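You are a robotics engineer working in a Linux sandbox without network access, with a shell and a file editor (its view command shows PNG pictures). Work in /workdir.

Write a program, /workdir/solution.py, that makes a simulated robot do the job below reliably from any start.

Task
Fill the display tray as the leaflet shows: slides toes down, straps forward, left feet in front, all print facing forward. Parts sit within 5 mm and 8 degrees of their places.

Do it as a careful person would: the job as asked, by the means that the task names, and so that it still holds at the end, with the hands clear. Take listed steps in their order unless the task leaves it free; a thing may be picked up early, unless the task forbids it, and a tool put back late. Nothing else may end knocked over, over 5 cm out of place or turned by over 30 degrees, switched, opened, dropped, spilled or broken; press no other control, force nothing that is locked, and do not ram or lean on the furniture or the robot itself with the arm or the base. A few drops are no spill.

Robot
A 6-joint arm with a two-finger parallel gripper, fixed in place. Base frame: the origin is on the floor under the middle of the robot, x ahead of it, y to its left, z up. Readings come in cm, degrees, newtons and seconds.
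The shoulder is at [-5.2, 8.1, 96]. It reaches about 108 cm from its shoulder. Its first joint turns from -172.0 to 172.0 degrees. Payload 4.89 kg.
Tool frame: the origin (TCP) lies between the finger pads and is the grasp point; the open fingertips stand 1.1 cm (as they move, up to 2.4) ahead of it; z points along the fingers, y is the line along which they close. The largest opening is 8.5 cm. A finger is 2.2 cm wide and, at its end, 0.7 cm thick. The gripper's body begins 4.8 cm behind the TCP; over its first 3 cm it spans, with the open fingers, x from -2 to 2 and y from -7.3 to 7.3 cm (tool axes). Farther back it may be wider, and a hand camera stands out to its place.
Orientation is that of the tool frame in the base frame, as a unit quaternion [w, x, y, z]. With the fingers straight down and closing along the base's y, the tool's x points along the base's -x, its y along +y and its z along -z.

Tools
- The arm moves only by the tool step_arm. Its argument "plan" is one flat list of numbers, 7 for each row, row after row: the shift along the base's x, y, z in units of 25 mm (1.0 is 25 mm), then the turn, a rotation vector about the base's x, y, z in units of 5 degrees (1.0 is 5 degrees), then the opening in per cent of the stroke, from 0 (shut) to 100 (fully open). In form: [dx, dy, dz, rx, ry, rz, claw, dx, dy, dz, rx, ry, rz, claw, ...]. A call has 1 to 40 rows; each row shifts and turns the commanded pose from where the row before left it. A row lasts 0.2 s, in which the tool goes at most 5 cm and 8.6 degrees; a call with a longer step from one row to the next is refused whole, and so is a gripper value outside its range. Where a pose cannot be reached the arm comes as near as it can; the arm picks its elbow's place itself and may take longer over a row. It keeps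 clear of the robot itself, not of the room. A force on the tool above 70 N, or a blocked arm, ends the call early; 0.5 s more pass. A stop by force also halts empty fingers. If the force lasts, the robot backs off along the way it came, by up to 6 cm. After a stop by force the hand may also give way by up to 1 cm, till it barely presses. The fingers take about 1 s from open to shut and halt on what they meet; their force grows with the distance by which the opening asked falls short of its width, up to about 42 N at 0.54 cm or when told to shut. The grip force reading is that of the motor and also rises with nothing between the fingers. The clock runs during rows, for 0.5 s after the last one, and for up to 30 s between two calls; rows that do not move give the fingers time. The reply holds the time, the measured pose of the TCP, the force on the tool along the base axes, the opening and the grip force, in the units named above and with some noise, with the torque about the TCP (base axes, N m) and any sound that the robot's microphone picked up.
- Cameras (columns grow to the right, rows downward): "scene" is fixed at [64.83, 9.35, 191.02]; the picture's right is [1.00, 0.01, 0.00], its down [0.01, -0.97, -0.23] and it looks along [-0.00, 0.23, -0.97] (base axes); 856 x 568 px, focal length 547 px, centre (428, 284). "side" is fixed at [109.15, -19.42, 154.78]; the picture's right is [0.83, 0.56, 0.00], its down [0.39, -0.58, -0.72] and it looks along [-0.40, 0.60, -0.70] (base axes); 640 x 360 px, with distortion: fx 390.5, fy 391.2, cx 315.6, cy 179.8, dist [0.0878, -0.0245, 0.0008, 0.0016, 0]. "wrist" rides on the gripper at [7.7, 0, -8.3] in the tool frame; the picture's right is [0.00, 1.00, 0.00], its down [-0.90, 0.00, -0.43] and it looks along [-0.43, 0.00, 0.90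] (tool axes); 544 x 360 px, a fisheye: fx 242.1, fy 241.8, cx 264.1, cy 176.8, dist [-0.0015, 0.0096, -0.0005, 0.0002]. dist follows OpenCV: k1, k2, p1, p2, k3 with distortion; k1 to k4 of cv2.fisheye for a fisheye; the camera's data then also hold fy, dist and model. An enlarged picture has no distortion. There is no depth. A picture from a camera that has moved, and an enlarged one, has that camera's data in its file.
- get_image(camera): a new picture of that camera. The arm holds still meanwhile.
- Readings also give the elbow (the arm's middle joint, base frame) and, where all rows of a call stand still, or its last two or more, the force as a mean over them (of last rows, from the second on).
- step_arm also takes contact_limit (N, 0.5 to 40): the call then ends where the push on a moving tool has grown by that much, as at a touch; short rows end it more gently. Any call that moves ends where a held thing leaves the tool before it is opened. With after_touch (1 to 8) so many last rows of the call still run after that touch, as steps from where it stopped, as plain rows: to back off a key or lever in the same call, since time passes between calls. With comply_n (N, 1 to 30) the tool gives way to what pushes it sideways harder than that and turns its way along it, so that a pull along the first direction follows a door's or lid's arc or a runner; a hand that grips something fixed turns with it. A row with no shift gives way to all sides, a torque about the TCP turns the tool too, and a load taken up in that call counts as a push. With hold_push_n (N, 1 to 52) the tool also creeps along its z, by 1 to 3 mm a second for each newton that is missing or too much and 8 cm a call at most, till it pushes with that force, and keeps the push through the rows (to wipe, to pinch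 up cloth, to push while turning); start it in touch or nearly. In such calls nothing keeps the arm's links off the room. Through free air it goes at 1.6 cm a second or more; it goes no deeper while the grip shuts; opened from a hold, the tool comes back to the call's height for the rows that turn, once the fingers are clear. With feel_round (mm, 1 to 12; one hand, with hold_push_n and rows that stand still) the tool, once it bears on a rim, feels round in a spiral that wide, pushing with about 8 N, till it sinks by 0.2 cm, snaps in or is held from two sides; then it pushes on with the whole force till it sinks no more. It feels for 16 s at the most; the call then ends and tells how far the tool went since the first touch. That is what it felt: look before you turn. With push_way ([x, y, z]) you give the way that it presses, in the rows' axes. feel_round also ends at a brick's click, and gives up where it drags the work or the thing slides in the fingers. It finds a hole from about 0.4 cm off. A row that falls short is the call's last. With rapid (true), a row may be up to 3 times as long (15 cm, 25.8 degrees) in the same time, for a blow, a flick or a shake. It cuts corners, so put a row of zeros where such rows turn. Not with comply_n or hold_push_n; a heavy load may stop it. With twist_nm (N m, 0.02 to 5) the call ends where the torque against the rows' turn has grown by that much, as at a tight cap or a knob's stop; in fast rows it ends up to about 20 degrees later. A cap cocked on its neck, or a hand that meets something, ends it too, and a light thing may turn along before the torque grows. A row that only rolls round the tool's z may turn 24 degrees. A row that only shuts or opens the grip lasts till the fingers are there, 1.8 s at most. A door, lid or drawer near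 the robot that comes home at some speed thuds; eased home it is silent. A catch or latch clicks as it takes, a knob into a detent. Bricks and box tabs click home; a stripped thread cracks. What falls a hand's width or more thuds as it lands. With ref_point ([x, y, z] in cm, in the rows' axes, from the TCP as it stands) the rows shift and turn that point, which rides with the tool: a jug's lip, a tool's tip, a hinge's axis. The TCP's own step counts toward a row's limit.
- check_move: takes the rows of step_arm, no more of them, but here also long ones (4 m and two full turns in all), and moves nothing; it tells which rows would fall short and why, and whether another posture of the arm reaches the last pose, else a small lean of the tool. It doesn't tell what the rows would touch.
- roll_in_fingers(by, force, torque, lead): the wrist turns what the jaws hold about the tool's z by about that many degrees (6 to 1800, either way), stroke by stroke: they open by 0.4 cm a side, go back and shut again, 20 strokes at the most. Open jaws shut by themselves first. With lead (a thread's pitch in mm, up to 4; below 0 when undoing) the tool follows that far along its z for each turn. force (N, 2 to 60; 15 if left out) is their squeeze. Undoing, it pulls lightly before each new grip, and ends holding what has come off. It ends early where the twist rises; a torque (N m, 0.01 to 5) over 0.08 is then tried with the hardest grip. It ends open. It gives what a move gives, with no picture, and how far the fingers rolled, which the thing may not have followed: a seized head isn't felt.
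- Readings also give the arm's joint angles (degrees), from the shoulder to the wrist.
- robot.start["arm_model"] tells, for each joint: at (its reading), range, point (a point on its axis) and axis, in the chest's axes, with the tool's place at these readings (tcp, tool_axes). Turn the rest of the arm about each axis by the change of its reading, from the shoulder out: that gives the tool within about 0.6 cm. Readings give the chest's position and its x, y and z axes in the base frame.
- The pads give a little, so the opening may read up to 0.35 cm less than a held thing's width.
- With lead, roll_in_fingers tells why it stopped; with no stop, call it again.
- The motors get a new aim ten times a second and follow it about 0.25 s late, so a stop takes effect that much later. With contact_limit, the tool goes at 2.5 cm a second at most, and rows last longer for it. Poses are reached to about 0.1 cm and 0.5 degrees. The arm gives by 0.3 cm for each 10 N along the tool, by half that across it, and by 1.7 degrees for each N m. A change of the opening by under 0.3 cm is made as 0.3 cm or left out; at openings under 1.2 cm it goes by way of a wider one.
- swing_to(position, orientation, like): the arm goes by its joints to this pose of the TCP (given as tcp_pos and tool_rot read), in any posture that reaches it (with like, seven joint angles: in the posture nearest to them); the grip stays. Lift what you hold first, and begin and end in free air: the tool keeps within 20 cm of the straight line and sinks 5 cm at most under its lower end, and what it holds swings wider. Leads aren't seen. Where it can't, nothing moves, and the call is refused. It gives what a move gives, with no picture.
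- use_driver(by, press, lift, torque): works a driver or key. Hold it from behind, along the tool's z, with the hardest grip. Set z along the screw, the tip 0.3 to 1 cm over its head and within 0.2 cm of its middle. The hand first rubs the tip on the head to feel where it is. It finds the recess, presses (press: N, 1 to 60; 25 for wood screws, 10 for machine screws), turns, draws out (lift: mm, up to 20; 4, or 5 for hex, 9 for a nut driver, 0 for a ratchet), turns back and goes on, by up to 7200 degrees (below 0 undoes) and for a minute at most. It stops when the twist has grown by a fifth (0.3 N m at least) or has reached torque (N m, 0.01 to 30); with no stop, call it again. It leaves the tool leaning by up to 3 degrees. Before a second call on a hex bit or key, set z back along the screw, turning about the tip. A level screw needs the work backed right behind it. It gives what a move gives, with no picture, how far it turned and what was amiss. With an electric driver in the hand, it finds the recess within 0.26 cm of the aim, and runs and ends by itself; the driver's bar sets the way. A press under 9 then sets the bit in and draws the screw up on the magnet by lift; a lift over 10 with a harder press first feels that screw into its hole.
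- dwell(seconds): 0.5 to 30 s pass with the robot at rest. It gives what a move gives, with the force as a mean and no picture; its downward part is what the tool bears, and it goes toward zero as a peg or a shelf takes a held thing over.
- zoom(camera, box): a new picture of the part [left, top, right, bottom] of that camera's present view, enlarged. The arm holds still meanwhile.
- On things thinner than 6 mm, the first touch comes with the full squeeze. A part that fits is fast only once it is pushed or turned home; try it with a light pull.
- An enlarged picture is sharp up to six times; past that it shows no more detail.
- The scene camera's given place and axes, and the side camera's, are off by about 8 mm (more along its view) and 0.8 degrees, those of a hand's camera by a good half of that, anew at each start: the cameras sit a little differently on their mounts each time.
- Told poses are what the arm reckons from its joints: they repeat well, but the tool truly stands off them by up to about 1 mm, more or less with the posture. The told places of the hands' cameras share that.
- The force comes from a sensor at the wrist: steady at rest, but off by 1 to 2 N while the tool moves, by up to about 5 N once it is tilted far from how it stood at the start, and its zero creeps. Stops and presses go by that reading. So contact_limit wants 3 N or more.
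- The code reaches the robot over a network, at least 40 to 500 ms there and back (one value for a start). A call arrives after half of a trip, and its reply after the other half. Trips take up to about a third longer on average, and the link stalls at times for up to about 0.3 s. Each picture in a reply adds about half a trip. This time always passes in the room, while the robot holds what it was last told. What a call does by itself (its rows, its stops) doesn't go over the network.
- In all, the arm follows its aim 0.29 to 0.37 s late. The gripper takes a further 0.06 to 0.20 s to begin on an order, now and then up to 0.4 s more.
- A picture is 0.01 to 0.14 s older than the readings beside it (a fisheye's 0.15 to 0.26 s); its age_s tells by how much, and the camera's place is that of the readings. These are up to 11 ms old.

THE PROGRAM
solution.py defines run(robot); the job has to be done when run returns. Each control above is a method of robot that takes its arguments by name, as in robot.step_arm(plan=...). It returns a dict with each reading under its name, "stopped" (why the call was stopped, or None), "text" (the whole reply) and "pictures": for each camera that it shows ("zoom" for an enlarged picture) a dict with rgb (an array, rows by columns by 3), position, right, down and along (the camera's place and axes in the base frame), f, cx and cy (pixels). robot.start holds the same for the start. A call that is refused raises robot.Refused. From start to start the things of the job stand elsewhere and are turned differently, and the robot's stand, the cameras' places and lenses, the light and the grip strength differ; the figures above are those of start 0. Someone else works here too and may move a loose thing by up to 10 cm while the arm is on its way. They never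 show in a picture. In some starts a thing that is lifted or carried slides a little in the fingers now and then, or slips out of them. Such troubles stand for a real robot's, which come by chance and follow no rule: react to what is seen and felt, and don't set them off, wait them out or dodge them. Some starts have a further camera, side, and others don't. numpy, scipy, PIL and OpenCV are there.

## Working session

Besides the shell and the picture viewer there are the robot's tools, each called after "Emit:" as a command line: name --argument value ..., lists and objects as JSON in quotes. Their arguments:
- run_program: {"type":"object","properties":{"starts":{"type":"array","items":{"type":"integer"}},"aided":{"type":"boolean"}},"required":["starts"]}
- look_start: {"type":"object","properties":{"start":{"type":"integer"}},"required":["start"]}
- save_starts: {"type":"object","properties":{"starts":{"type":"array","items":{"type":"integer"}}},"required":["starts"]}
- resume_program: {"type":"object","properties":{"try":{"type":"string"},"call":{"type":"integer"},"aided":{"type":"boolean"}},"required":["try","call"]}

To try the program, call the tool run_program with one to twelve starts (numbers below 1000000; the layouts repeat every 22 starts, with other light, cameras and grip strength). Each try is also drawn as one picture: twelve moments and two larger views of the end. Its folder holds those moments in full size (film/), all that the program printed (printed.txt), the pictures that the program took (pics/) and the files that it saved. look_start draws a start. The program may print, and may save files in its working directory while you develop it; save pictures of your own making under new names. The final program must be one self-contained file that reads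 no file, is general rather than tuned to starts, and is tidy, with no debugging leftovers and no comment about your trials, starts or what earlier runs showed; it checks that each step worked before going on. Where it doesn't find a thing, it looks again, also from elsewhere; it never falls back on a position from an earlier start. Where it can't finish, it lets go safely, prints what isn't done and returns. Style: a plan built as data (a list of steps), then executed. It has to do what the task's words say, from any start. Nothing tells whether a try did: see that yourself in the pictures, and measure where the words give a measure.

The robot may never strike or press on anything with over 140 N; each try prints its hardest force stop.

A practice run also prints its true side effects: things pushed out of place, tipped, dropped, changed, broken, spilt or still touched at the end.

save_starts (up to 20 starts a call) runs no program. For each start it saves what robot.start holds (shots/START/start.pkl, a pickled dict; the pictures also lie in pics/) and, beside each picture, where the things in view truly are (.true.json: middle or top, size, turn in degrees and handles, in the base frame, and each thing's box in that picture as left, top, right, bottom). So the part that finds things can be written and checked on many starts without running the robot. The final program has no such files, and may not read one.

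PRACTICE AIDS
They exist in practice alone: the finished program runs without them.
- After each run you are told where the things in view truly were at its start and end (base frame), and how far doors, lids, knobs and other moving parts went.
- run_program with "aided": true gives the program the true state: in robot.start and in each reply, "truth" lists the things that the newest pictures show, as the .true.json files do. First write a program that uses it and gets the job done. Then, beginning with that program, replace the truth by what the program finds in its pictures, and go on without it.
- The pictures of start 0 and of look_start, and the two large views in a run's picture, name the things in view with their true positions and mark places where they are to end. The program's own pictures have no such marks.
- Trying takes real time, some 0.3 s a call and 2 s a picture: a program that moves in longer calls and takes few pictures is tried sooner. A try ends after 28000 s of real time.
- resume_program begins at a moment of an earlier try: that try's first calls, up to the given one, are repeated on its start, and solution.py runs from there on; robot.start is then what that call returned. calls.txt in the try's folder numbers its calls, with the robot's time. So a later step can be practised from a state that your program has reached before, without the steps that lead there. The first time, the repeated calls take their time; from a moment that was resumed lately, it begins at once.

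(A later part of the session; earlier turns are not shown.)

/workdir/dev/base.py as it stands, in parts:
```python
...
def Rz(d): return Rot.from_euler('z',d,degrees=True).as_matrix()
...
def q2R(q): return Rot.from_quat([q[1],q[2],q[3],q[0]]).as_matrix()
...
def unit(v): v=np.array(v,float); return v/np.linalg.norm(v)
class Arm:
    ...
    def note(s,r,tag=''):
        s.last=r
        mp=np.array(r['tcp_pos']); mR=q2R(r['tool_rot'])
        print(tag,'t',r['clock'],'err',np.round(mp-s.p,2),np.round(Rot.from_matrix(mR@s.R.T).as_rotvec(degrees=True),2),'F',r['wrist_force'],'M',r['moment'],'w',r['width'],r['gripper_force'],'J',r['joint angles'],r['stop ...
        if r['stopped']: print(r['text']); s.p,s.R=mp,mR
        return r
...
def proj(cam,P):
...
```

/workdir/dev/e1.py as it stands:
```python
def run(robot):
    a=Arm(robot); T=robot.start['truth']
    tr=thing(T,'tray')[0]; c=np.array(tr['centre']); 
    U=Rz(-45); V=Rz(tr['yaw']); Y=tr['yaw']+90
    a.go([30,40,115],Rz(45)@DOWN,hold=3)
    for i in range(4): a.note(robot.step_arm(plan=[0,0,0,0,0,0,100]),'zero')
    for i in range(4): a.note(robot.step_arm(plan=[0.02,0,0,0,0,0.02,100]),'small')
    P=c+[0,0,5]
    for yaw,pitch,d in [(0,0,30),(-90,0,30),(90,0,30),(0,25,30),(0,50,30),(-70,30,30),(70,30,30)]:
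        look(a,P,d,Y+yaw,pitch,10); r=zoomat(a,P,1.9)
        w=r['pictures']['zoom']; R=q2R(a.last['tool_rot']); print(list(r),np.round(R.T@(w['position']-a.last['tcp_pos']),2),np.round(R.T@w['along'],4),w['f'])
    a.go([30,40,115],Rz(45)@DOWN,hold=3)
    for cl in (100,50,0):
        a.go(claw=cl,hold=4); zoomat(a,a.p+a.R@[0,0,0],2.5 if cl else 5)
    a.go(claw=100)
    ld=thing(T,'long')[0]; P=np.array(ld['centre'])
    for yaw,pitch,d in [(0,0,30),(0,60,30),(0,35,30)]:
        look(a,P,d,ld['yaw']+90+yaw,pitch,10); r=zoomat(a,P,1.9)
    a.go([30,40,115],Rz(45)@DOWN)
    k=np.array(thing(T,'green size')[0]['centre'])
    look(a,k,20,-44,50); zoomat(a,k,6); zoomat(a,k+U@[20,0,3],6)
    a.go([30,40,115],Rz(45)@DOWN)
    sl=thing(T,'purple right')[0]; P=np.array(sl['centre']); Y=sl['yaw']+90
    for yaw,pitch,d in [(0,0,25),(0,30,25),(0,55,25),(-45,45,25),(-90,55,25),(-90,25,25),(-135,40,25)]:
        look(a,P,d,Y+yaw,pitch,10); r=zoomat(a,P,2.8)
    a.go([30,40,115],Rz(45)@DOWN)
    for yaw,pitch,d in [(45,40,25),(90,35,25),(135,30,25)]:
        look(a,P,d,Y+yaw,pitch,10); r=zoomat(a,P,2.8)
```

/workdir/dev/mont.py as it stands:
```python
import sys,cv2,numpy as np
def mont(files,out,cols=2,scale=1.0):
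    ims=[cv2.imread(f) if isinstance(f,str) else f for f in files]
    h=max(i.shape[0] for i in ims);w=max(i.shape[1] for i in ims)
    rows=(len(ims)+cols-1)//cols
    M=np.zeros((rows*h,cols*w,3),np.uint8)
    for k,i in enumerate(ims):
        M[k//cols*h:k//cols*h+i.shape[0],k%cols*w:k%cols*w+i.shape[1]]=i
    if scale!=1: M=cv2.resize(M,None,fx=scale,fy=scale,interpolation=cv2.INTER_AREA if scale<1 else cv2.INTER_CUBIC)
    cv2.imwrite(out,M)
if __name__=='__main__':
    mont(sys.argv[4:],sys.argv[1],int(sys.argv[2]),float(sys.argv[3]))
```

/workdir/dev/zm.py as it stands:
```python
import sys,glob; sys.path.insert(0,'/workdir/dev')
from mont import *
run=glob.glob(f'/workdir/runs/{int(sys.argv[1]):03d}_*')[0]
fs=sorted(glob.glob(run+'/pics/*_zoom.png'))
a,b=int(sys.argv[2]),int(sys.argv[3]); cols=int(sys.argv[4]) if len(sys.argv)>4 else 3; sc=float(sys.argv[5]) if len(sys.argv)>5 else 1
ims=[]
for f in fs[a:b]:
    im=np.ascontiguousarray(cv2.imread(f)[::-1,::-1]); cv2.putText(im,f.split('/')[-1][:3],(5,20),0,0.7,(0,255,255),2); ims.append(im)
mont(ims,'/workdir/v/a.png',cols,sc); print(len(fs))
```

```bash
cd /workdir; python3 - <<'EOF'
s=open('dev/base.py').read()
s=s.replace("h=272/k\n","h=min(272/k,179); u=np.clip(u,h,544-h); v=np.clip(v,h,360-h)\n")
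open('dev/base.py','w').write(s)
s=open('dev/e1.py').read()
s=s.replace("""    for i in range(4): a.note(robot.step_arm(plan=[0,0,0,0,0,0,100]),'zero')
    for i in range(4): a.note(robot.step_arm(plan=[0.02,0,0,0,0,0.02,100]),'small')
""","""    rng=np.random.default_rng(0); cp=np.array(a.last['tcp_pos']); L=[]
    def mv(d,n=1,hold=0,tag=''):
        nonlocal cp
        r=robot.step_arm(plan=[float(x) for x in (list(np.array(d)/2.5/n)+[0,0,0,100])*n+[0,0,0,0,0,0,100]*hold]); cp=cp+d
        a.last=r; L.append((tag,np.round(d,2),np.round(r['tcp_pos']-cp,2),np.round(Rot.from_matrix(q2R(r['tool_rot'])@a.R.T).as_rotvec(degrees=True),2)))
    for i in range(10):
        d=rng.normal(size=3)*3; mv(d,3,0,'big'); mv(-d,3,2,'back')
    for i in range(10): mv(np.array([0.03,0,0]),1,0,'s')
    for i in range(10): mv(np.array([-0.03,0,0]),1,2,'s')
    for i in range(10): mv(np.array([0,0,-0.3]),1,0,'z')
    open('log.txt','w').write('\\n'.join(map(str,L)).replace('array',''))
""")
open('dev/e1.py','w').write(s)
EOF
cat dev/base.py dev/e1.py > solution.py
```

```text
(no output)
```

Emit:
run_program --starts '[5]' --aided true

```text
start 5: the program ran to its end; ended at 180 s after 105 calls; force stops 0; side effects: none; picture: runs/006_start5/film.png
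truly, at the start (base frame, cm): display tray middle [47.7, 54.5, 79.6], turned -47.0 degrees; long divider middle [39.9, 46.5, 79.2], turned -51.0 degrees; short divider middle [74.1, 25.0, 79.2], turned 18.0 degrees; short divider middle [75.2, 21.7, 79.2], turned 18.0 degrees; short divider middle [76.3, 18.4, 79.2], turned 18.0 degrees; pink left-foot toddler slide middle [26.1, 60.7, 76.4], turned -44.0 degrees; pink right-foot toddler slide middle [73.4, 37.7, 76.4], turned 134.0 degrees; pink size clip middle [35.5, 41.6, 77.1], turned -44.0 degrees; green left-foot toddler slide middle [54.4, 31.8, 76.4], turned -49.0 degrees; green right-foot toddler slide middle [38.6, 80.9, 76.4], turned -36.0 degrees; green size clip middle [27.6, 49.3, 77.1], turned -44.0 degrees; orange left-foot toddler slide middle [17.6, 78.5, 76.4], turned 139.0 degrees; orange right-foot toddler slide middle [65.9, 44.0, 76.4], turned -48.0 degrees; orange size clip middle [39.4, 37.8, 77.1], turned -44.0 degrees; purple left-foot toddler slide middle [60.8, 25.2, 76.4], turned 140.0 degrees; purple right-foot toddler slide middle [18.6, 64.5, 76.4], turned -47.0 degrees
truly, at the end (base frame, cm): display tray middle [47.7, 54.5, 79.6], turned -47.0 degrees; long divider middle [39.9, 46.5, 79.2], turned -51.0 degrees; short divider middle [74.1, 25.0, 79.2], turned 18.0 degrees; short divider middle [75.2, 21.7, 79.2], turned 18.0 degrees; short divider middle [76.3, 18.4, 79.2], turned 18.0 degrees; pink left-foot toddler slide middle [26.1, 60.7, 76.4], turned -44.0 degrees; pink right-foot toddler slide middle [73.4, 37.7, 76.4], turned 134.0 degrees; pink size clip middle [35.5, 41.6, 77.1], turned -44.0 degrees; green left-foot toddler slide middle [54.4, 31.8, 76.4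], turned -49.0 degrees; green right-foot toddler slide middle [38.6, 80.9, 76.4], turned -36.0 degrees; green size clip middle [27.6, 49.3, 77.1], turned -44.0 degrees; orange left-foot toddler slide middle [17.6, 78.5, 76.4], turned 139.0 degrees; orange right-foot toddler slide middle [65.9, 44.0, 76.4], turned -48.0 degrees; orange size clip middle [39.4, 37.8, 77.1], turned -44.0 degrees; purple left-foot toddler slide middle [60.8, 25.2, 76.4], turned 140.0 degrees; purple right-foot toddler slide middle [18.6, 64.5, 76.4], turned -47.0 degrees
02] F [0.0, 2.3, 1.1] M [-0.26, 0.05, -0.14] w 8.51 0.1 J [42.2, -1.7, 0.0, 153.0, 195.6, 92.2, 2.3] None []
go t 130.7 err [ 0.05 -0.02  0.01] [-0.19 -0.37  0.09] F [0.2, 0.4, -0.2] M [-0.03, 0.01, -0.03] w 8.51 0.1 J [41.1, -2.7, 0.0, 124.2, 141.2, 91.1, 1.8] None []
go t 133.2 err [ 0.06  0.03 -0.03] [ 0.09 -0.21 -0.08] F [0.5, 0.1, 0.2] M [-0.02, 0.09, -0.01] w 8.51 0.1 J [42.3, -6.1, 0.0, 94.8, 88.9, 90.1, -2.6] None []
go t 137.3 err [-0.07  0.03  0.03] [0.11 0.16 0.11] F [1.0, 0.3, 0.1] M [-0.1, 0.11, -0.04] w 8.51 0.1 J [70.9, 28.8, 0.0, 96.7, 106.5, 125.0, 120.9] None []
go t 142.3 err [ 0.03  0.08 -0.06] [0.12 0.3  0.13] F [0.1, 0.6, 0.4] M [-0.1, 0.01, -0.01] w 8.51 0.0 J [42.2, -6.0, 0.0, 94.7, 88.5, 89.7, -2.9] None []
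go t 145.6 err [ 0.01  0.03 -0.03] [ 0.05 -0.28  0.11] F [0.8, -0.4, -0.2] M [0.03, 0.12, -0.04] w 8.51 0.0 J [63.6, 39.7, 0.0, 67.5, 92.7, 84.9, 19.9] None []
go t 148.5 err [0.01 0.   0.04] [-0.09  0.52 -0.18] F [0.4, 1.0, 0.5] M [-0.14, 0.06, 0.0] w 8.51 0.1 J [70.8, 21.0, 0.0, 103.8, 137.5, 96.3, 27.4] None []
go t 151.2 err [-0.01 -0.03 -0.01] [ 0.18 -0.22 -0.24] F [0.4, 1.8, 0.5] M [-0.18, 0.07, -0.09] w 8.51 0.0 J [80.4, 22.7, 0.0, 124.4, 180.7, 112.9, 30.5] None []
go t 154.5 err [ 0.06  0.03 -0.01] [-0.2  -0.18  0.05] F [0.4, 0.5, 0.2] M [-0.07, 0.03, -0.02] w 8.51 0.1 J [83.6, 30.2, 0.0, 93.1, 125.7, 119.6, 84.8] None []
go t 157.8 err [-0.02 -0.05  0.02] [-0.04  0.    0.02] F [0.8, 0.1, -0.4] M [-0.1, 0.04, 0.0] w 8.51 0.1 J [83.6, 53.9, 0.0, 48.4, 74.2, 118.9, 137.9] None []
go t 160.7 err [-0.04  0.11  0.03] [ 0.42 -0.19 -0.03] F [-0.1, 0.6, 0.0] M [-0.1, -0.02, 0.01] w 8.51 0.1 J [71.6, 31.0, 0.0, 82.6, 109.5, 98.4, 118.9] None []
go t 163.9 err [-0.01 -0.04 -0.08] [0.01 0.26 0.12] F [1.1, -0.5, 0.2] M [0.03, 0.15, -0.05] w 8.51 0.1 J [71.1, 49.4, 0.0, 50.2, 75.9, 96.8, 164.3] None []
go t 169.6 err [ 0.01  0.06 -0.07] [-0.12 -0.3  -0.23] F [0.4, 0.1, 1.0] M [-0.02, 0.06, -0.02] w 8.51 0.1 J [42.5, -6.0, 0.0, 94.8, 88.9, 90.3, -2.3] None []
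go t 172.8 err [ 0.02  0.01 -0.01] [-0.08 -0.02  0.17] F [0.6, 1.6, 1.5] M [-0.24, 0.09, 0.01] w 8.51 0.0 J [60.6, 15.4, 0.0, 119.1, 156.4, 79.0, -25.5] None []
go t 176.1 err [-0.04 -0.04  0.  ] [ 0.01 -0.02 -0.26] F [0.8, 0.1, 0.8] M [0.01, 0.06, 0.01] w 8.51 0.0 J [56.2, 21.1, 0.0, 103.1, 128.9, 71.0, -75.8] None []
go t 179.4 err [ 0.11  0.02 -0.  ] [-0.23  0.1   0.18] F [1.1, -0.3, 0.6] M [0.05, 0.12, -0.06] w 8.51 0.1 J [59.9, 29.6, 0.0, 85.0, 107.4, 77.2, -119.0] None []
```

```bash
cd /workdir; cat runs/006_start5/log.txt; echo; cut -c1-110 runs/006_start5/printed.txt | head -20; grep -o "\] \[.*" runs/006_start5/printed.txt | grep -v F | head -8
```

```text
('big', ([ 0.38, -0.4 ,  1.92]), ([0.1 , 0.08, 0.02]), ([0.11, 0.04, 0.03]))
('back', ([-0.38,  0.4 , -1.92]), ([0.01, 0.02, 0.01]), ([0.11, 0.04, 0.03]))
('big', ([ 0.31, -1.61,  1.08]), ([-0.  ,  0.02, -0.  ]), ([0.11, 0.04, 0.03]))
('back', ([-0.31,  1.61, -1.08]), ([0.04, 0.01, 0.  ]), ([0.11, 0.04, 0.03]))
('big', ([ 3.91,  2.84, -2.11]), ([-0.  ,  0.04, -0.01]), ([0.11, 0.04, 0.03]))
('back', ([-3.91, -2.84,  2.11]), ([ 0.05,  0.06, -0.07]), ([0.11, 0.04, 0.03]))
('big', ([-3.8 , -1.87,  0.12]), ([0.01, 0.02, 0.04]), ([0.11, 0.04, 0.03]))
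('back', ([ 3.8 ,  1.87, -0.12]), ([-0.  ,  0.05, -0.04]), ([0.11, 0.04, 0.03]))
('big', ([-6.98, -0.66, -3.74]), ([ 0.07,  0.04, -0.01]), ([ 0.04, -0.11,  0.03]))
('back', ([6.98, 0.66, 3.74]), ([0.05, 0.04, 0.  ]), ([0.11, 0.04, 0.03]))
('big', ([-2.2 , -1.63, -0.95]), ([ 0.02,  0.03, -0.03]), ([0.11, 0.04, 0.03]))
('back', ([2.2 , 1.63, 0.95]), ([0.01, 0.06, 0.01]), ([0.11, 0.04, 0.03]))
('big', ([ 1.23,  3.13, -0.39]), ([ 0.01, -0.01,  0.01]), ([0.  , 0.  , 0.03]))
('back', ([-1.23, -3.13,  0.39]), ([ 0.03,  0.06, -0.05]), ([0.11, 0.04, 0.03]))
('big', ([ 4.1 , -2.  ,  1.05]), ([ 0.05,  0.02, -0.  ]), ([0.17, 0.19, 0.03]))
('back', ([-4.1 ,  2.  , -1.05]), ([0.1 , 0.04, 0.04]), ([0.11, 0.04, 0.03]))
('big', ([ 2.71,  0.28, -2.23]), ([ 0.01, -0.  , -0.02]), ([0.11, 0.04, 0.03]))
('back', ([-2.71, -0.28,  2.23]), ([0.07, 0.01, 0.  ]), ([0.11, 0.04, 0.03]))
('big', ([-2.77, -1.37,  0.66]), ([ 0.06,  0.01, -0.05]), ([0.11, 0.04, 0.03]))
('back', ([ 2.77,  1.37, -0.66]), ([0.06, 0.01, 0.  ]), ([0.11, 0.04, 0.03]))
('s', ([0.03, 0.  , 0.  ]), ([0.02, 0.01, 0.  ]), ([0.11, 0.04, 0.03]))
('s', ([0.03, 0.  , 0.  ]), ([-0.  ,  0.01,  0.  ]), ([0.11, 0.04, 0.03]))
('s', ([0.03, 0.  , 0.  ]), ([ 0.06,  0.07, -0.02]), ([0.11, 0.04, 0.03]))
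('s', ([0.03, 0.  , 0.  ]), ([ 0.02,  0.06, -0.01]), ([0.11, 0.04, 0.03]))
('s', ([0.03, 0.  , 0.  ]), ([-0.01,  0.06, -0.01]), ([0.11, 0.04, 0.03]))
('s', ([0.03, 0.  , 0.  ]), ([0.01, 0.  , 0.  ]), ([0.11, 0.04, 0.03]))
('s', ([0.03, 0.  , 0.  ]), ([ 0.08,  0.04, -0.01]), ([0.11, 0.04, 0.03]))
('s', ([0.03, 0.  , 0.  ]), ([0.04, 0.03, 0.  ]), ([0.11, 0.04, 0.03]))
('s', ([0.03, 0.  , 0.  ]), ([0.02, 0.03, 0.  ]), ([0.11, 0.04, 0.03]))
('s', ([0.03, 0.  , 0.  ]), ([-0.01,  0.03,  0.  ]), ([0.11, 0.04, 0.03]))
('s', ([-0.03,  0.  ,  0.  ]), ([0.02, 0.03, 0.  ]), ([0.11, 0.04, 0.03]))
('s', ([-0.03,  0.  ,  0.  ]), ([0.05, 0.03, 0.  ]), ([0.11, 0.04, 0.03]))
('s', ([-0.03,  0.  ,  0.  ]), ([0.08, 0.03, 0.  ]), ([0.11, 0.04, 0.03]))
('s', ([-0.03,  0.  ,  0.  ]), ([0.11, 0.03, 0.  ]), ([0.11, 0.04, 0.03]))
('s', ([-0.03,  0.  ,  0.  ]), ([ 0.02, -0.01, -0.02]), ([0.11, 0.04, 0.03]))
('s', ([-0.03,  0.  ,  0.  ]), ([ 0.05, -0.01, -0.02]), ([0.11, 0.04, 0.03]))
('s', ([-0.03,  0.  ,  0.  ]), ([0.06, 0.05, 0.02]), ([0.11, 0.04, 0.03]))
('s', ([-0.03,  0.  ,  0.  ]), ([0.09, 0.04, 0.02]), ([0.11, 0.04, 0.03]))
('s', ([-0.03,  0.  ,  0.  ]), ([0.02, 0.02, 0.02]), ([0.11, 0.04, 0.03]))
('s', ([-0.03,  0.  ,  0.  ]), ([0.05, 0.02, 0.02]), ([0.11, 0.04, 0.03]))
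('z', ([ 0. ,  0. , -0.3]), ([ 0.04,  0.01, -0.  ]), ([0.11, 0.04, 0.03]))
('z', ([ 0. ,  0. , -0.3]), ([ 0.05,  0.02, -0.03]), ([0.11, 0.04, 0.03]))
('z', ([ 0. ,  0. , -0.3]), ([ 0.05,  0.02, -0.04]), ([0.11, 0.04, 0.03]))
('z', ([ 0. ,  0. , -0.3]), ([ 0.04,  0.03, -0.03]), ([0.11, 0.04, 0.03]))
('z', ([ 0. ,  0. , -0.3]), ([ 0.06,  0.  , -0.03]), ([0.11, 0.04, 0.03]))
('z', ([ 0. ,  0. , -0.3]), ([ 0.05, -0.02, -0.  ]), ([0.11, 0.04, 0.03]))
('z', ([ 0. ,  0. , -0.3]), ([ 0.05, -0.02, -0.04]), ([0.11, 0.04, 0.03]))
('z', ([ 0. ,  0. , -0.3]), ([ 0.04,  0.01, -0.04]), ([0.11, 0.04, 0.03]))
('z', ([ 0. ,  0. , -0.3]), ([ 0.04,  0.02, -0.04]), ([0.11, 0.04, 0.03]))
('z', ([ 0. ,  0. , -0.3]), ([0.05, 0.  , 0.04]), ([0.11, 0.04, 0.03]))
go t 3.6 err [ 0.   -0.03  0.01] [0.11 0.04 0.03] F [1.2, 0.3, 0.4] M [-0.02, 0.14, -0.01] w 8.51 0.1 J [42.3,
go t 79.8 err [-0.03  0.01 -0.1 ] [-0.15 -0.12  0.01] F [1.4, -0.1, 0.0] M [-0.01, 0.2, -0.05] w 8.51 0.0 J [4
['stopped', 'text', '1.32 times; it has an f, cx and cy of its own', 'truth', 'pictures', 'arm'] [ 7.76 -0.05 
go t 84.3 err [ 0.   -0.05  0.09] [ 0.03  0.04 -0.13] F [0.9, 0.7, 0.2] M [-0.06, 0.12, 0.02] w 8.51 0.1 J [31
['stopped', 'text', '1.32 times; it has an f, cx and cy of its own', 'truth', 'pictures', 'arm'] [ 7.65 -0.09 
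go t 88.6 err [ 3.75 -4.04  0.1 ] [ 0.12  0.   92.49] F [0.8, 0.9, 1.1] M [-0.15, 0.14, 0.0] w 8.51 0.0 J [40.
['stopped', 'text', '1.44 times; it has an f, cx and cy of its own', 'truth', 'pictures', 'arm'] [ 7.58  0.03 
go t 95.7 err [ 0.04 -0.12  0.02] [-0.06  0.35 -0.  ] F [0.6, 0.4, 0.3] M [-0.04, 0.1, -0.01] w 8.51 0.1 J [40
['stopped', 'text', '1.32 times; it has an f, cx and cy of its own', 'truth', 'pictures', 'arm'] [ 7.79 -0.05 
go t 98.3 err [-0.    0.1  -0.03] [-0.18 -0.22  0.16] F [0.4, 1.5, 1.5] M [-0.24, 0.12, -0.06] w 8.51 0.1 J [4
['stopped', 'text', '1.32 times; it has an f, cx and cy of its own', 'truth', 'pictures', 'arm'] [ 7.81 -0.04 
go t 102.4 err [-0.03  0.03 -0.04] [ 0.08 -0.41 -0.03] F [0.3, -0.1, 0.7] M [0.03, 0.05, 0.0] w 8.51 0.0 J [50
['stopped', 'text', '1.32 times; it has an f, cx and cy of its own', 'truth', 'pictures', 'arm'] [ 7.68 -0.09 
go t 108.4 err [ 0.15 -0.03 -0.03] [-0.21 -0.16 -0.07] F [0.5, 0.9, 0.6] M [-0.13, 0.06, 0.0] w 8.51 0.0 J [31
['stopped', 'text', '1.32 times; it has an f, cx and cy of its own', 'truth', 'pictures', 'arm'] [ 7.75  0.09 
go t 112.5 err [-0.02  0.03  0.04] [ 0.3  -0.12  0.18] F [1.3, -0.1, -0.3] M [0.0, 0.18, 0.0] w 8.51 0.0 J [42
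go t 114.4 err [0.   0.04 0.04] [-0.3   0.12 -0.23] F [0.7, 0.5, -0.6] M [-0.09, 0.09, 0.02] w 8.51 0.0 J [42.
go t 116.9 err [-0.01  0.01  0.02] [-0.02 -0.26 -0.08] F [0.6, 0.3, 0.3] M [-0.04, 0.09, 0.0] w 4.29 0.1 J [42
go t 119.4 err [ 0.04 -0.06  0.02] [ 0.04 -0.11 -0.08] F [0.6, 0.8, -0.3] M [-0.12, 0.07, -0.01] w 0.0 32.4 J 
go t 121.7 err [-0.01  0.03 -0.06] [0.08 0.41 0.18] F [0.3, 0.6, 1.0] M [-0.08, 0.02, 0.01] w 8.51 0.0 J [42.2
] [ 7.76 -0.05 -8.23] [-0.4306  0.0013  0.9025] 319.3
] [ 7.65 -0.09 -8.27] [-0.4289  0.001   0.9033] 319.2
] [ 7.58  0.03 -8.3 ] [-4.302e-01 -2.000e-04  9.028e-01] 347.7
] [ 7.79 -0.05 -8.27] [-0.4309  0.0014  0.9025] 319.3
] [ 7.81 -0.04 -8.29] [-4.315e-01  3.000e-04  9.021e-01] 319.3
] [ 7.68 -0.09 -8.22] [-4.294e-01 -9.000e-04  9.031e-01] 319.3
] [ 7.75  0.09 -8.24] [-0.4316 -0.0019  0.902 ] 319.3
```

```bash
cd /workdir; python3 dev/zm.py 6 0 15 4 0.8; cp v/a.png v/b.png; python3 dev/zm.py 6 13 25 4 0.8
```

```text
25
25
```

View /workdir/v/b.png

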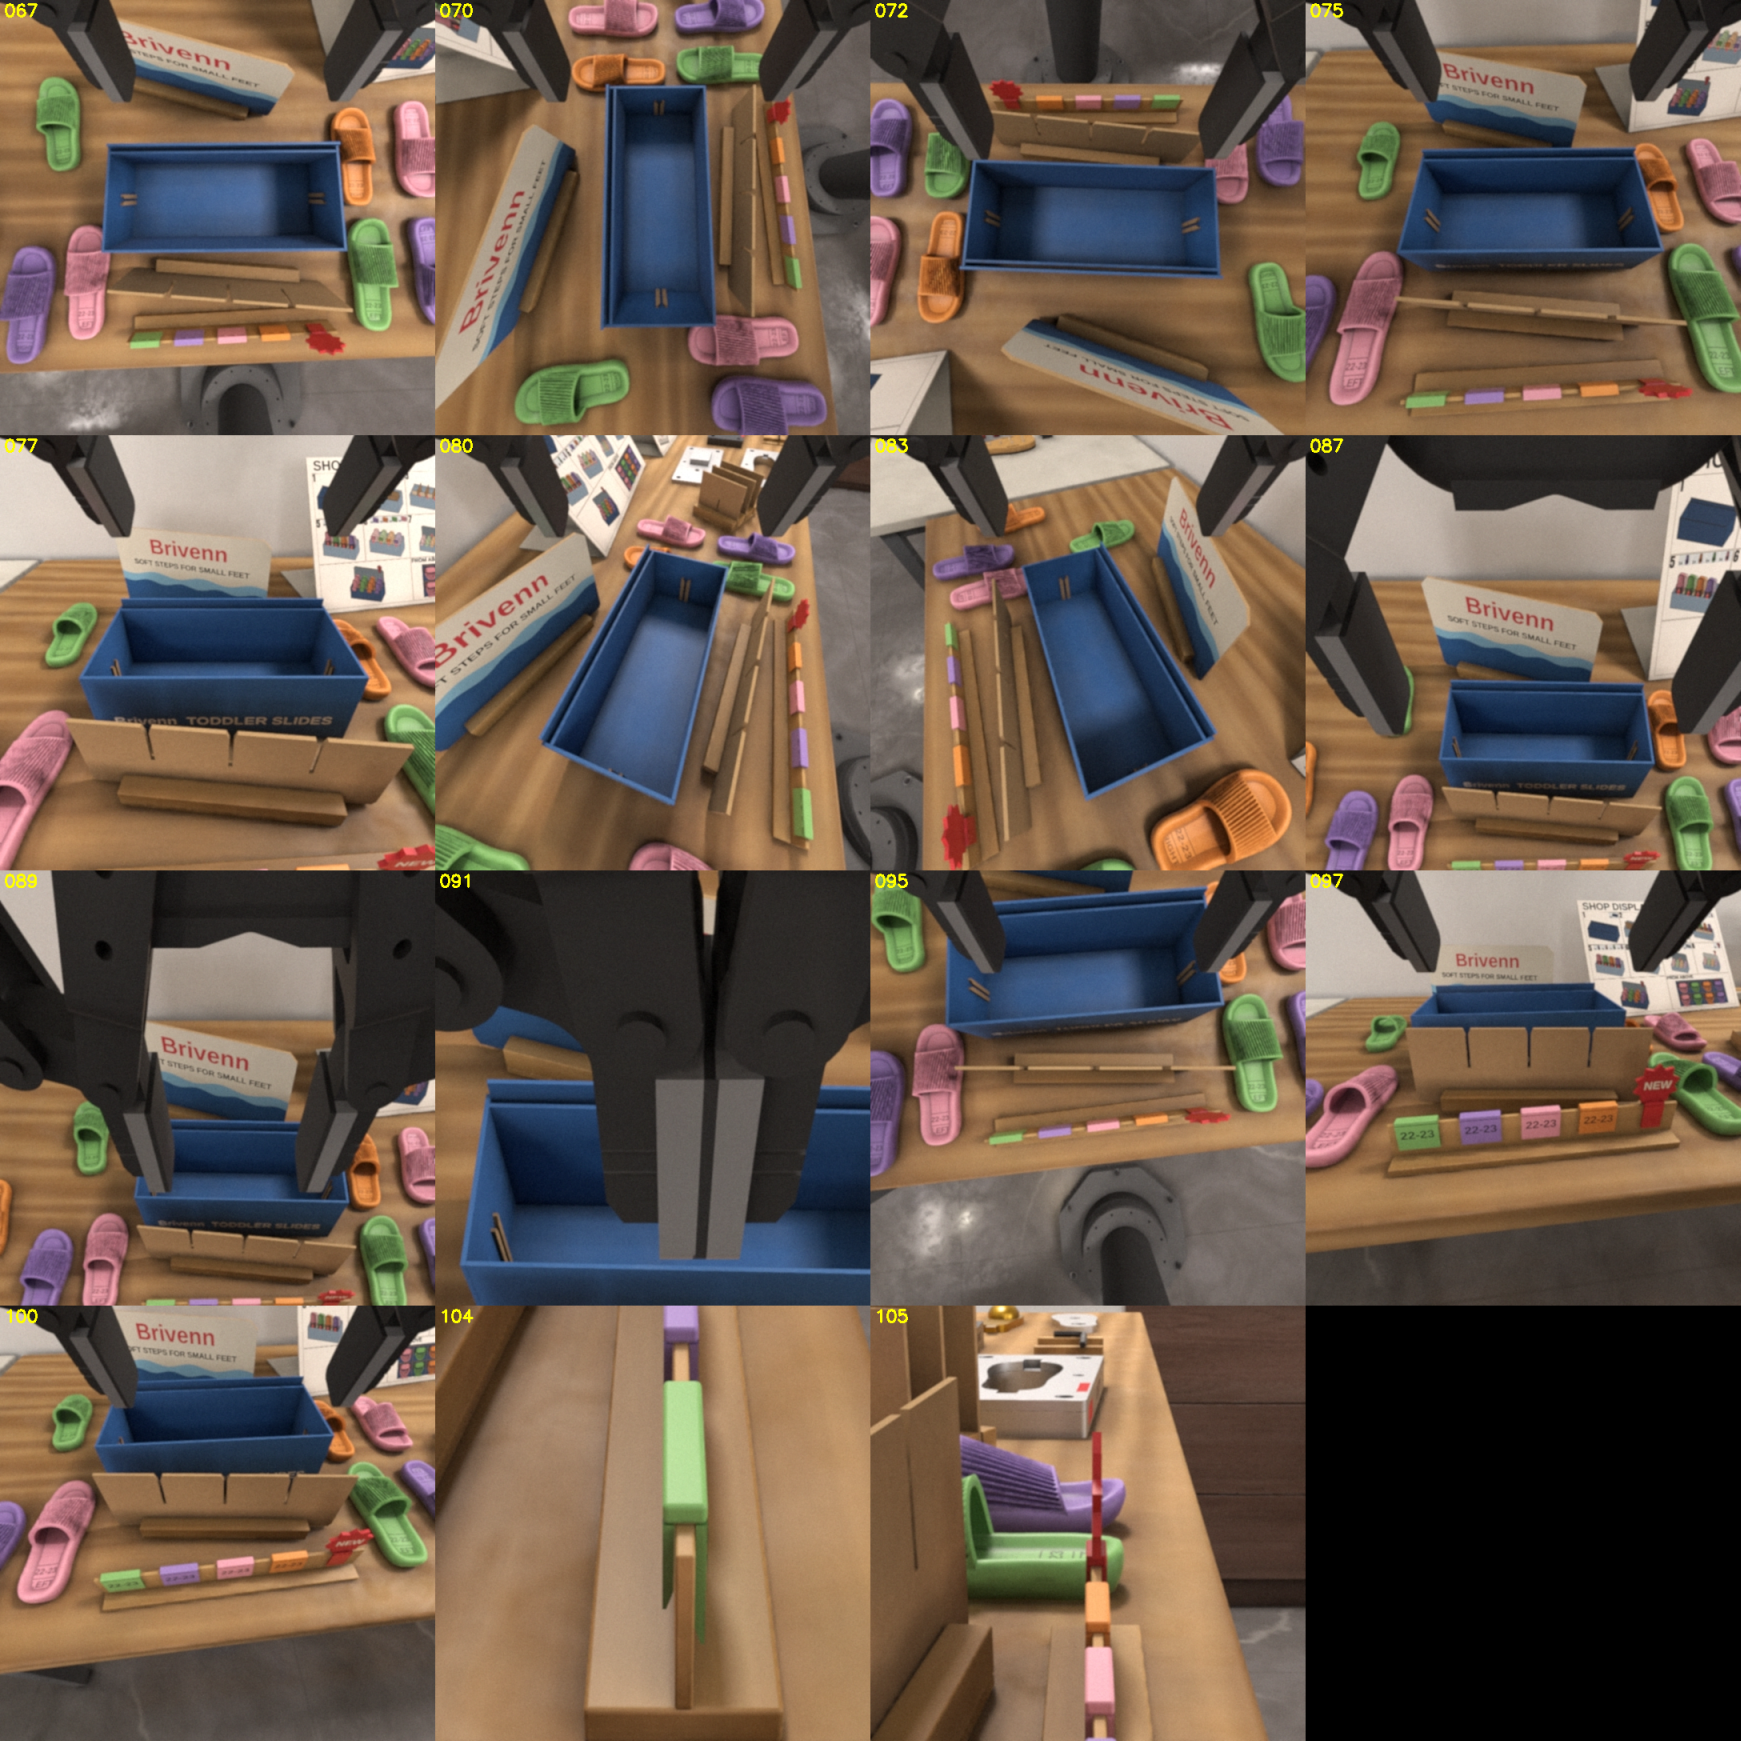

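View /workdir/v/a.png

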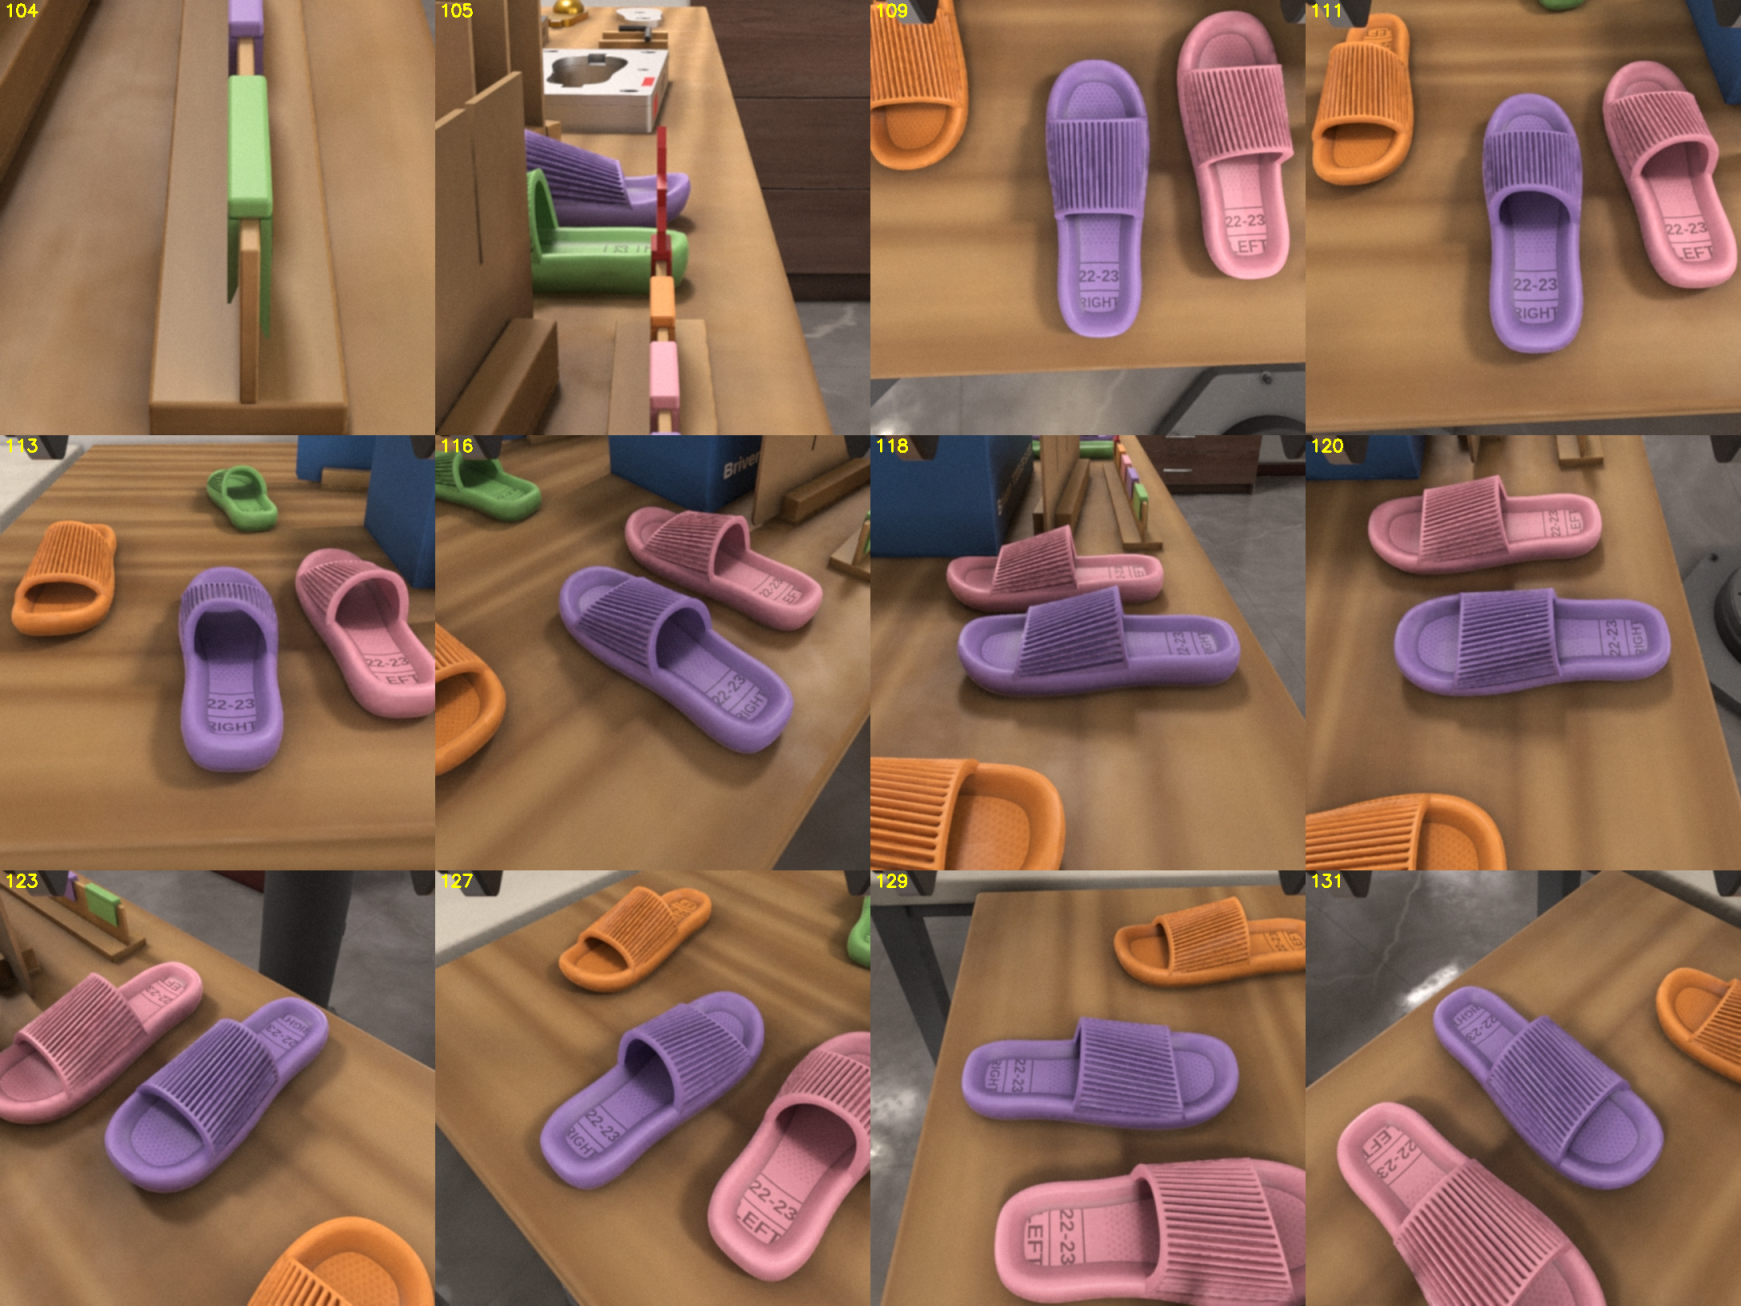

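```bash
cd /workdir; cat > dev/fit0.py <<'EOF'
import sys; sys.path.insert(0,'/workdir/dev')
from base import *
from scipy.ndimage import map_coordinates, gaussian_filter
def camfix(pic,he,shift=0):
    """he: 3 cm in camera axes, 3 deg"""
    A=np.array([pic['right'],pic['down'],pic['along']]).T
    u,_,vt=np.linalg.svd(A);A=u@vt
    B=A@Rot.from_rotvec(he[3:6],degrees=True).as_matrix()
    c=dict(pic); c['position']=np.array(pic['position'])+A@he[:3]+shift; c['right'],c['down'],c['along']=B.T
    return c
def seg(a,b,out,n=None,step=0.5):
    a,b=np.array(a,float),np.array(b,float); n=n or max(2,int(np.linalg.norm(b-a)/step))
    t=(np.arange(n)+.5)[:,None]/n
    return np.c_[a+(b-a)*t,np.tile(unit(b-a),(n,1)),np.tile(out,(n,1))]
def place(M,R,p): return np.c_[M[:,:3]@R.T+p,M[:,3:6]@R.T,M[:,6:9]@R.T]
def hits(ch,cam,M,reach,absg=False):
    p=proj(cam,M[:,:3]); t=proj(cam,M[:,:3]+.05*M[:,3:6])-p; t/=np.linalg.norm(t,axis=1)[:,None]
    n=np.c_[-t[:,1],t[:,0]]; n*=np.sign(((proj(cam,M[:,:3]+.05*M[:,6:9])-p)*n).sum(1))[:,None]
    s=np.arange(-reach-1,reach+1.01,.5); w=np.array([-2,-1,0,1,2.])
    X=p[:,None,None]+s[None,:,None,None]*n[:,None,None]+w[None,None,:,None]*t[:,None,None]-.5
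    pr=map_coordinates(ch,[X[...,1],X[...,0]],order=1,cval=np.nan).mean(2)
    g=pr[:,:-2]-pr[:,2:]; s=s[1:-1]
    if absg: g=abs(g)
    g=np.nan_to_num(g,nan=-1e3)
    k=np.argmax(g[:,1:-1]*np.exp(-(s[1:-1]/reach)**2*.5),1)+1; i=np.arange(len(k))
    a,b,c=g[i,k-1],g[i,k],g[i,k+1]
    ok=(b>=a)&(b>=c)&(a>-500)&(c>-500)
    d=s[k]+.25*(a-c)/np.minimum(a-2*b+c,-1e-6)*ok
    return p+n*d[:,None],n,b*ok
def gn(res,x,sig,x0,sc,it=3):
    for _ in range(it):
        r=res(x); J=np.array([(res(x+1e-4*e)-r)/1e-4 for e in np.eye(len(x))]).T
        w=1/(1+(r/sc)**2)**2/sc**2
        H=J.T@(J*w[:,None])+np.diag(1/sig**2)
        x=x-np.linalg.solve(H,J.T@(w*r)+(x-x0)/sig**2)
    return x,res(x),np.linalg.inv(H)
def draw(pic,cam,P,col=(255,255,0),sc=1,im=None):
    if im is None: im=cv2.resize(np.ascontiguousarray(pic['rgb'][...,::-1]),None,fx=sc,fy=sc,interpolation=cv2.INTER_CUBIC)
    for u,v in proj(cam,P[:,:3]):
        if abs(u)<3000 and abs(v)<3000: cv2.circle(im,(int((u*sc-.5)*16),int((v*sc-.5)*16)),8,col[::-1],-1,cv2.LINE_AA,4)
    return im
EOF
cat > dev/t1.py <<'EOF'
from fit0 import *
from mont import mont
S=pickle.load(open('/workdir/runs/006_start5/shots.pkl','rb'))
pics=[s['pictures']['zoom'] for s in S[:7]+S[7:8]+S[10:13]]
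arms=[s['arm'] for s in S[:7]+S[7:8]+S[10:13]]
chs=[gaussian_filter(p['rgb'][...,2]-.6*p['rgb'][...,0].astype(float),.6) for p in pics]
def tray(g):
    L,F,B,H,H2,t,I,Lb=g
    X,Y=np.array([1,0,0.]),np.array([0,1,0.]);Z=np.array([0,0,1.])
    E=[seg([-L+.5,F,H],[L-.5,F,H],-Y,40),seg([-L+.5,F+t,H],[L-.5,F+t,H],Y,40),
       seg([-L+.5,I,H],[L-.5,I,H],-Y,40),seg([-L+.5,I+t,H],[L-.5,I+t,H],Y,40),
       seg([-L+.5,B,H2],[L-.5,B,H2],Y,40),seg([-L+.5,B-t,H2],[L-.5,B-t,H2],-Y,40)]
    for s in(-1,1): E+=[seg([s*L,F+.5,H],[s*L,I-.5,H],s*X,20),seg([s*(L-t),F+.5,H],[s*(L-t),I-.5,H],-s*X,20)]
    return np.vstack(E)
g0=np.array([13.75,-6.1,6.1,10.3,11.3,.25,5.1,13.5])
for mode in (0,1):
  sh=[0 if mode==0 else np.array(a['tcp_pos'])+q2R(a['tool_rot'])@[7.7,0,-8.26]-p['position'] for a,p in zip(arms,pics)]
  x0=np.r_[np.zeros(6),47.7,54.5,-47,g0,74]; sig=np.r_[[.5]*6,1,1,1,[.5,.001,.5,.5,.001,.5,.5,.5],1]; x=x0.copy()
  def world(x): return place(tray(x[9:17]),Rz(x[8]),[x[6],x[7],x[17]])
  for reach,sc in [(12,6),(10,4),(6,2),(4,1.5),(3,1),(2,.7),(2,.5),(2,.5)]:
    H=[hits(c,camfix(p,x,s),world(x),reach) for c,p,s in zip(chs,pics,sh)]
    def res(x):
        W=world(x); return np.concatenate([((proj(camfix(p,x,s),W[:,:3])-h[0])*h[1]).sum(1)[h[2]>3] for p,h,s in zip(pics,H,sh)])
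    x,r,C=gn(res,x,sig,x0,sc)
  print(mode,np.round(x,3),np.median(abs(r)),len(r)); print(np.round(sh,2) if mode else '')
  if mode==0:
    np.save('he5.npy',x[:6]); mont([draw(p,camfix(p,x),world(x),sc=1.5) for p in pics[:6]],'/workdir/v/a.png',3,.7)
EOF
cd dev; python3 t1.py
```

```text
0 [ 4.3700e-01  4.2000e-02  4.3900e-01  6.3400e-01  1.4100e-01  2.9000e-02
  4.7686e+01  5.4472e+01 -4.6549e+01  1.3779e+01 -6.1000e+00  6.1580e+00
  1.0043e+01  1.1300e+01  3.9100e-01  5.0800e+00  1.3500e+01  7.4077e+01] 0.15371990458783563 2551

1 [ 4.4800e-01  6.6000e-02  4.0200e-01  6.1000e-01  1.2400e-01  3.0000e-02
  4.7732e+01  5.4567e+01 -4.6544e+01  1.3776e+01 -6.1000e+00  6.1640e+00
  1.0077e+01  1.1300e+01  3.9800e-01  5.0700e+00  1.3500e+01  7.4114e+01] 0.18288903217768476 2485
[[ 0.02  0.08  0.01]
 [ 0.03  0.1   0.  ]
 [ 0.07  0.11 -0.  ]
 [ 0.03  0.1   0.  ]
 [ 0.05  0.1   0.04]
 [ 0.01  0.09  0.03]
 [ 0.06  0.07  0.03]
 [ 0.04  0.09 -0.01]
 [ 0.01  0.1  -0.  ]
 [ 0.04  0.11  0.01]
 [ 0.04  0.07  0.05]]
```

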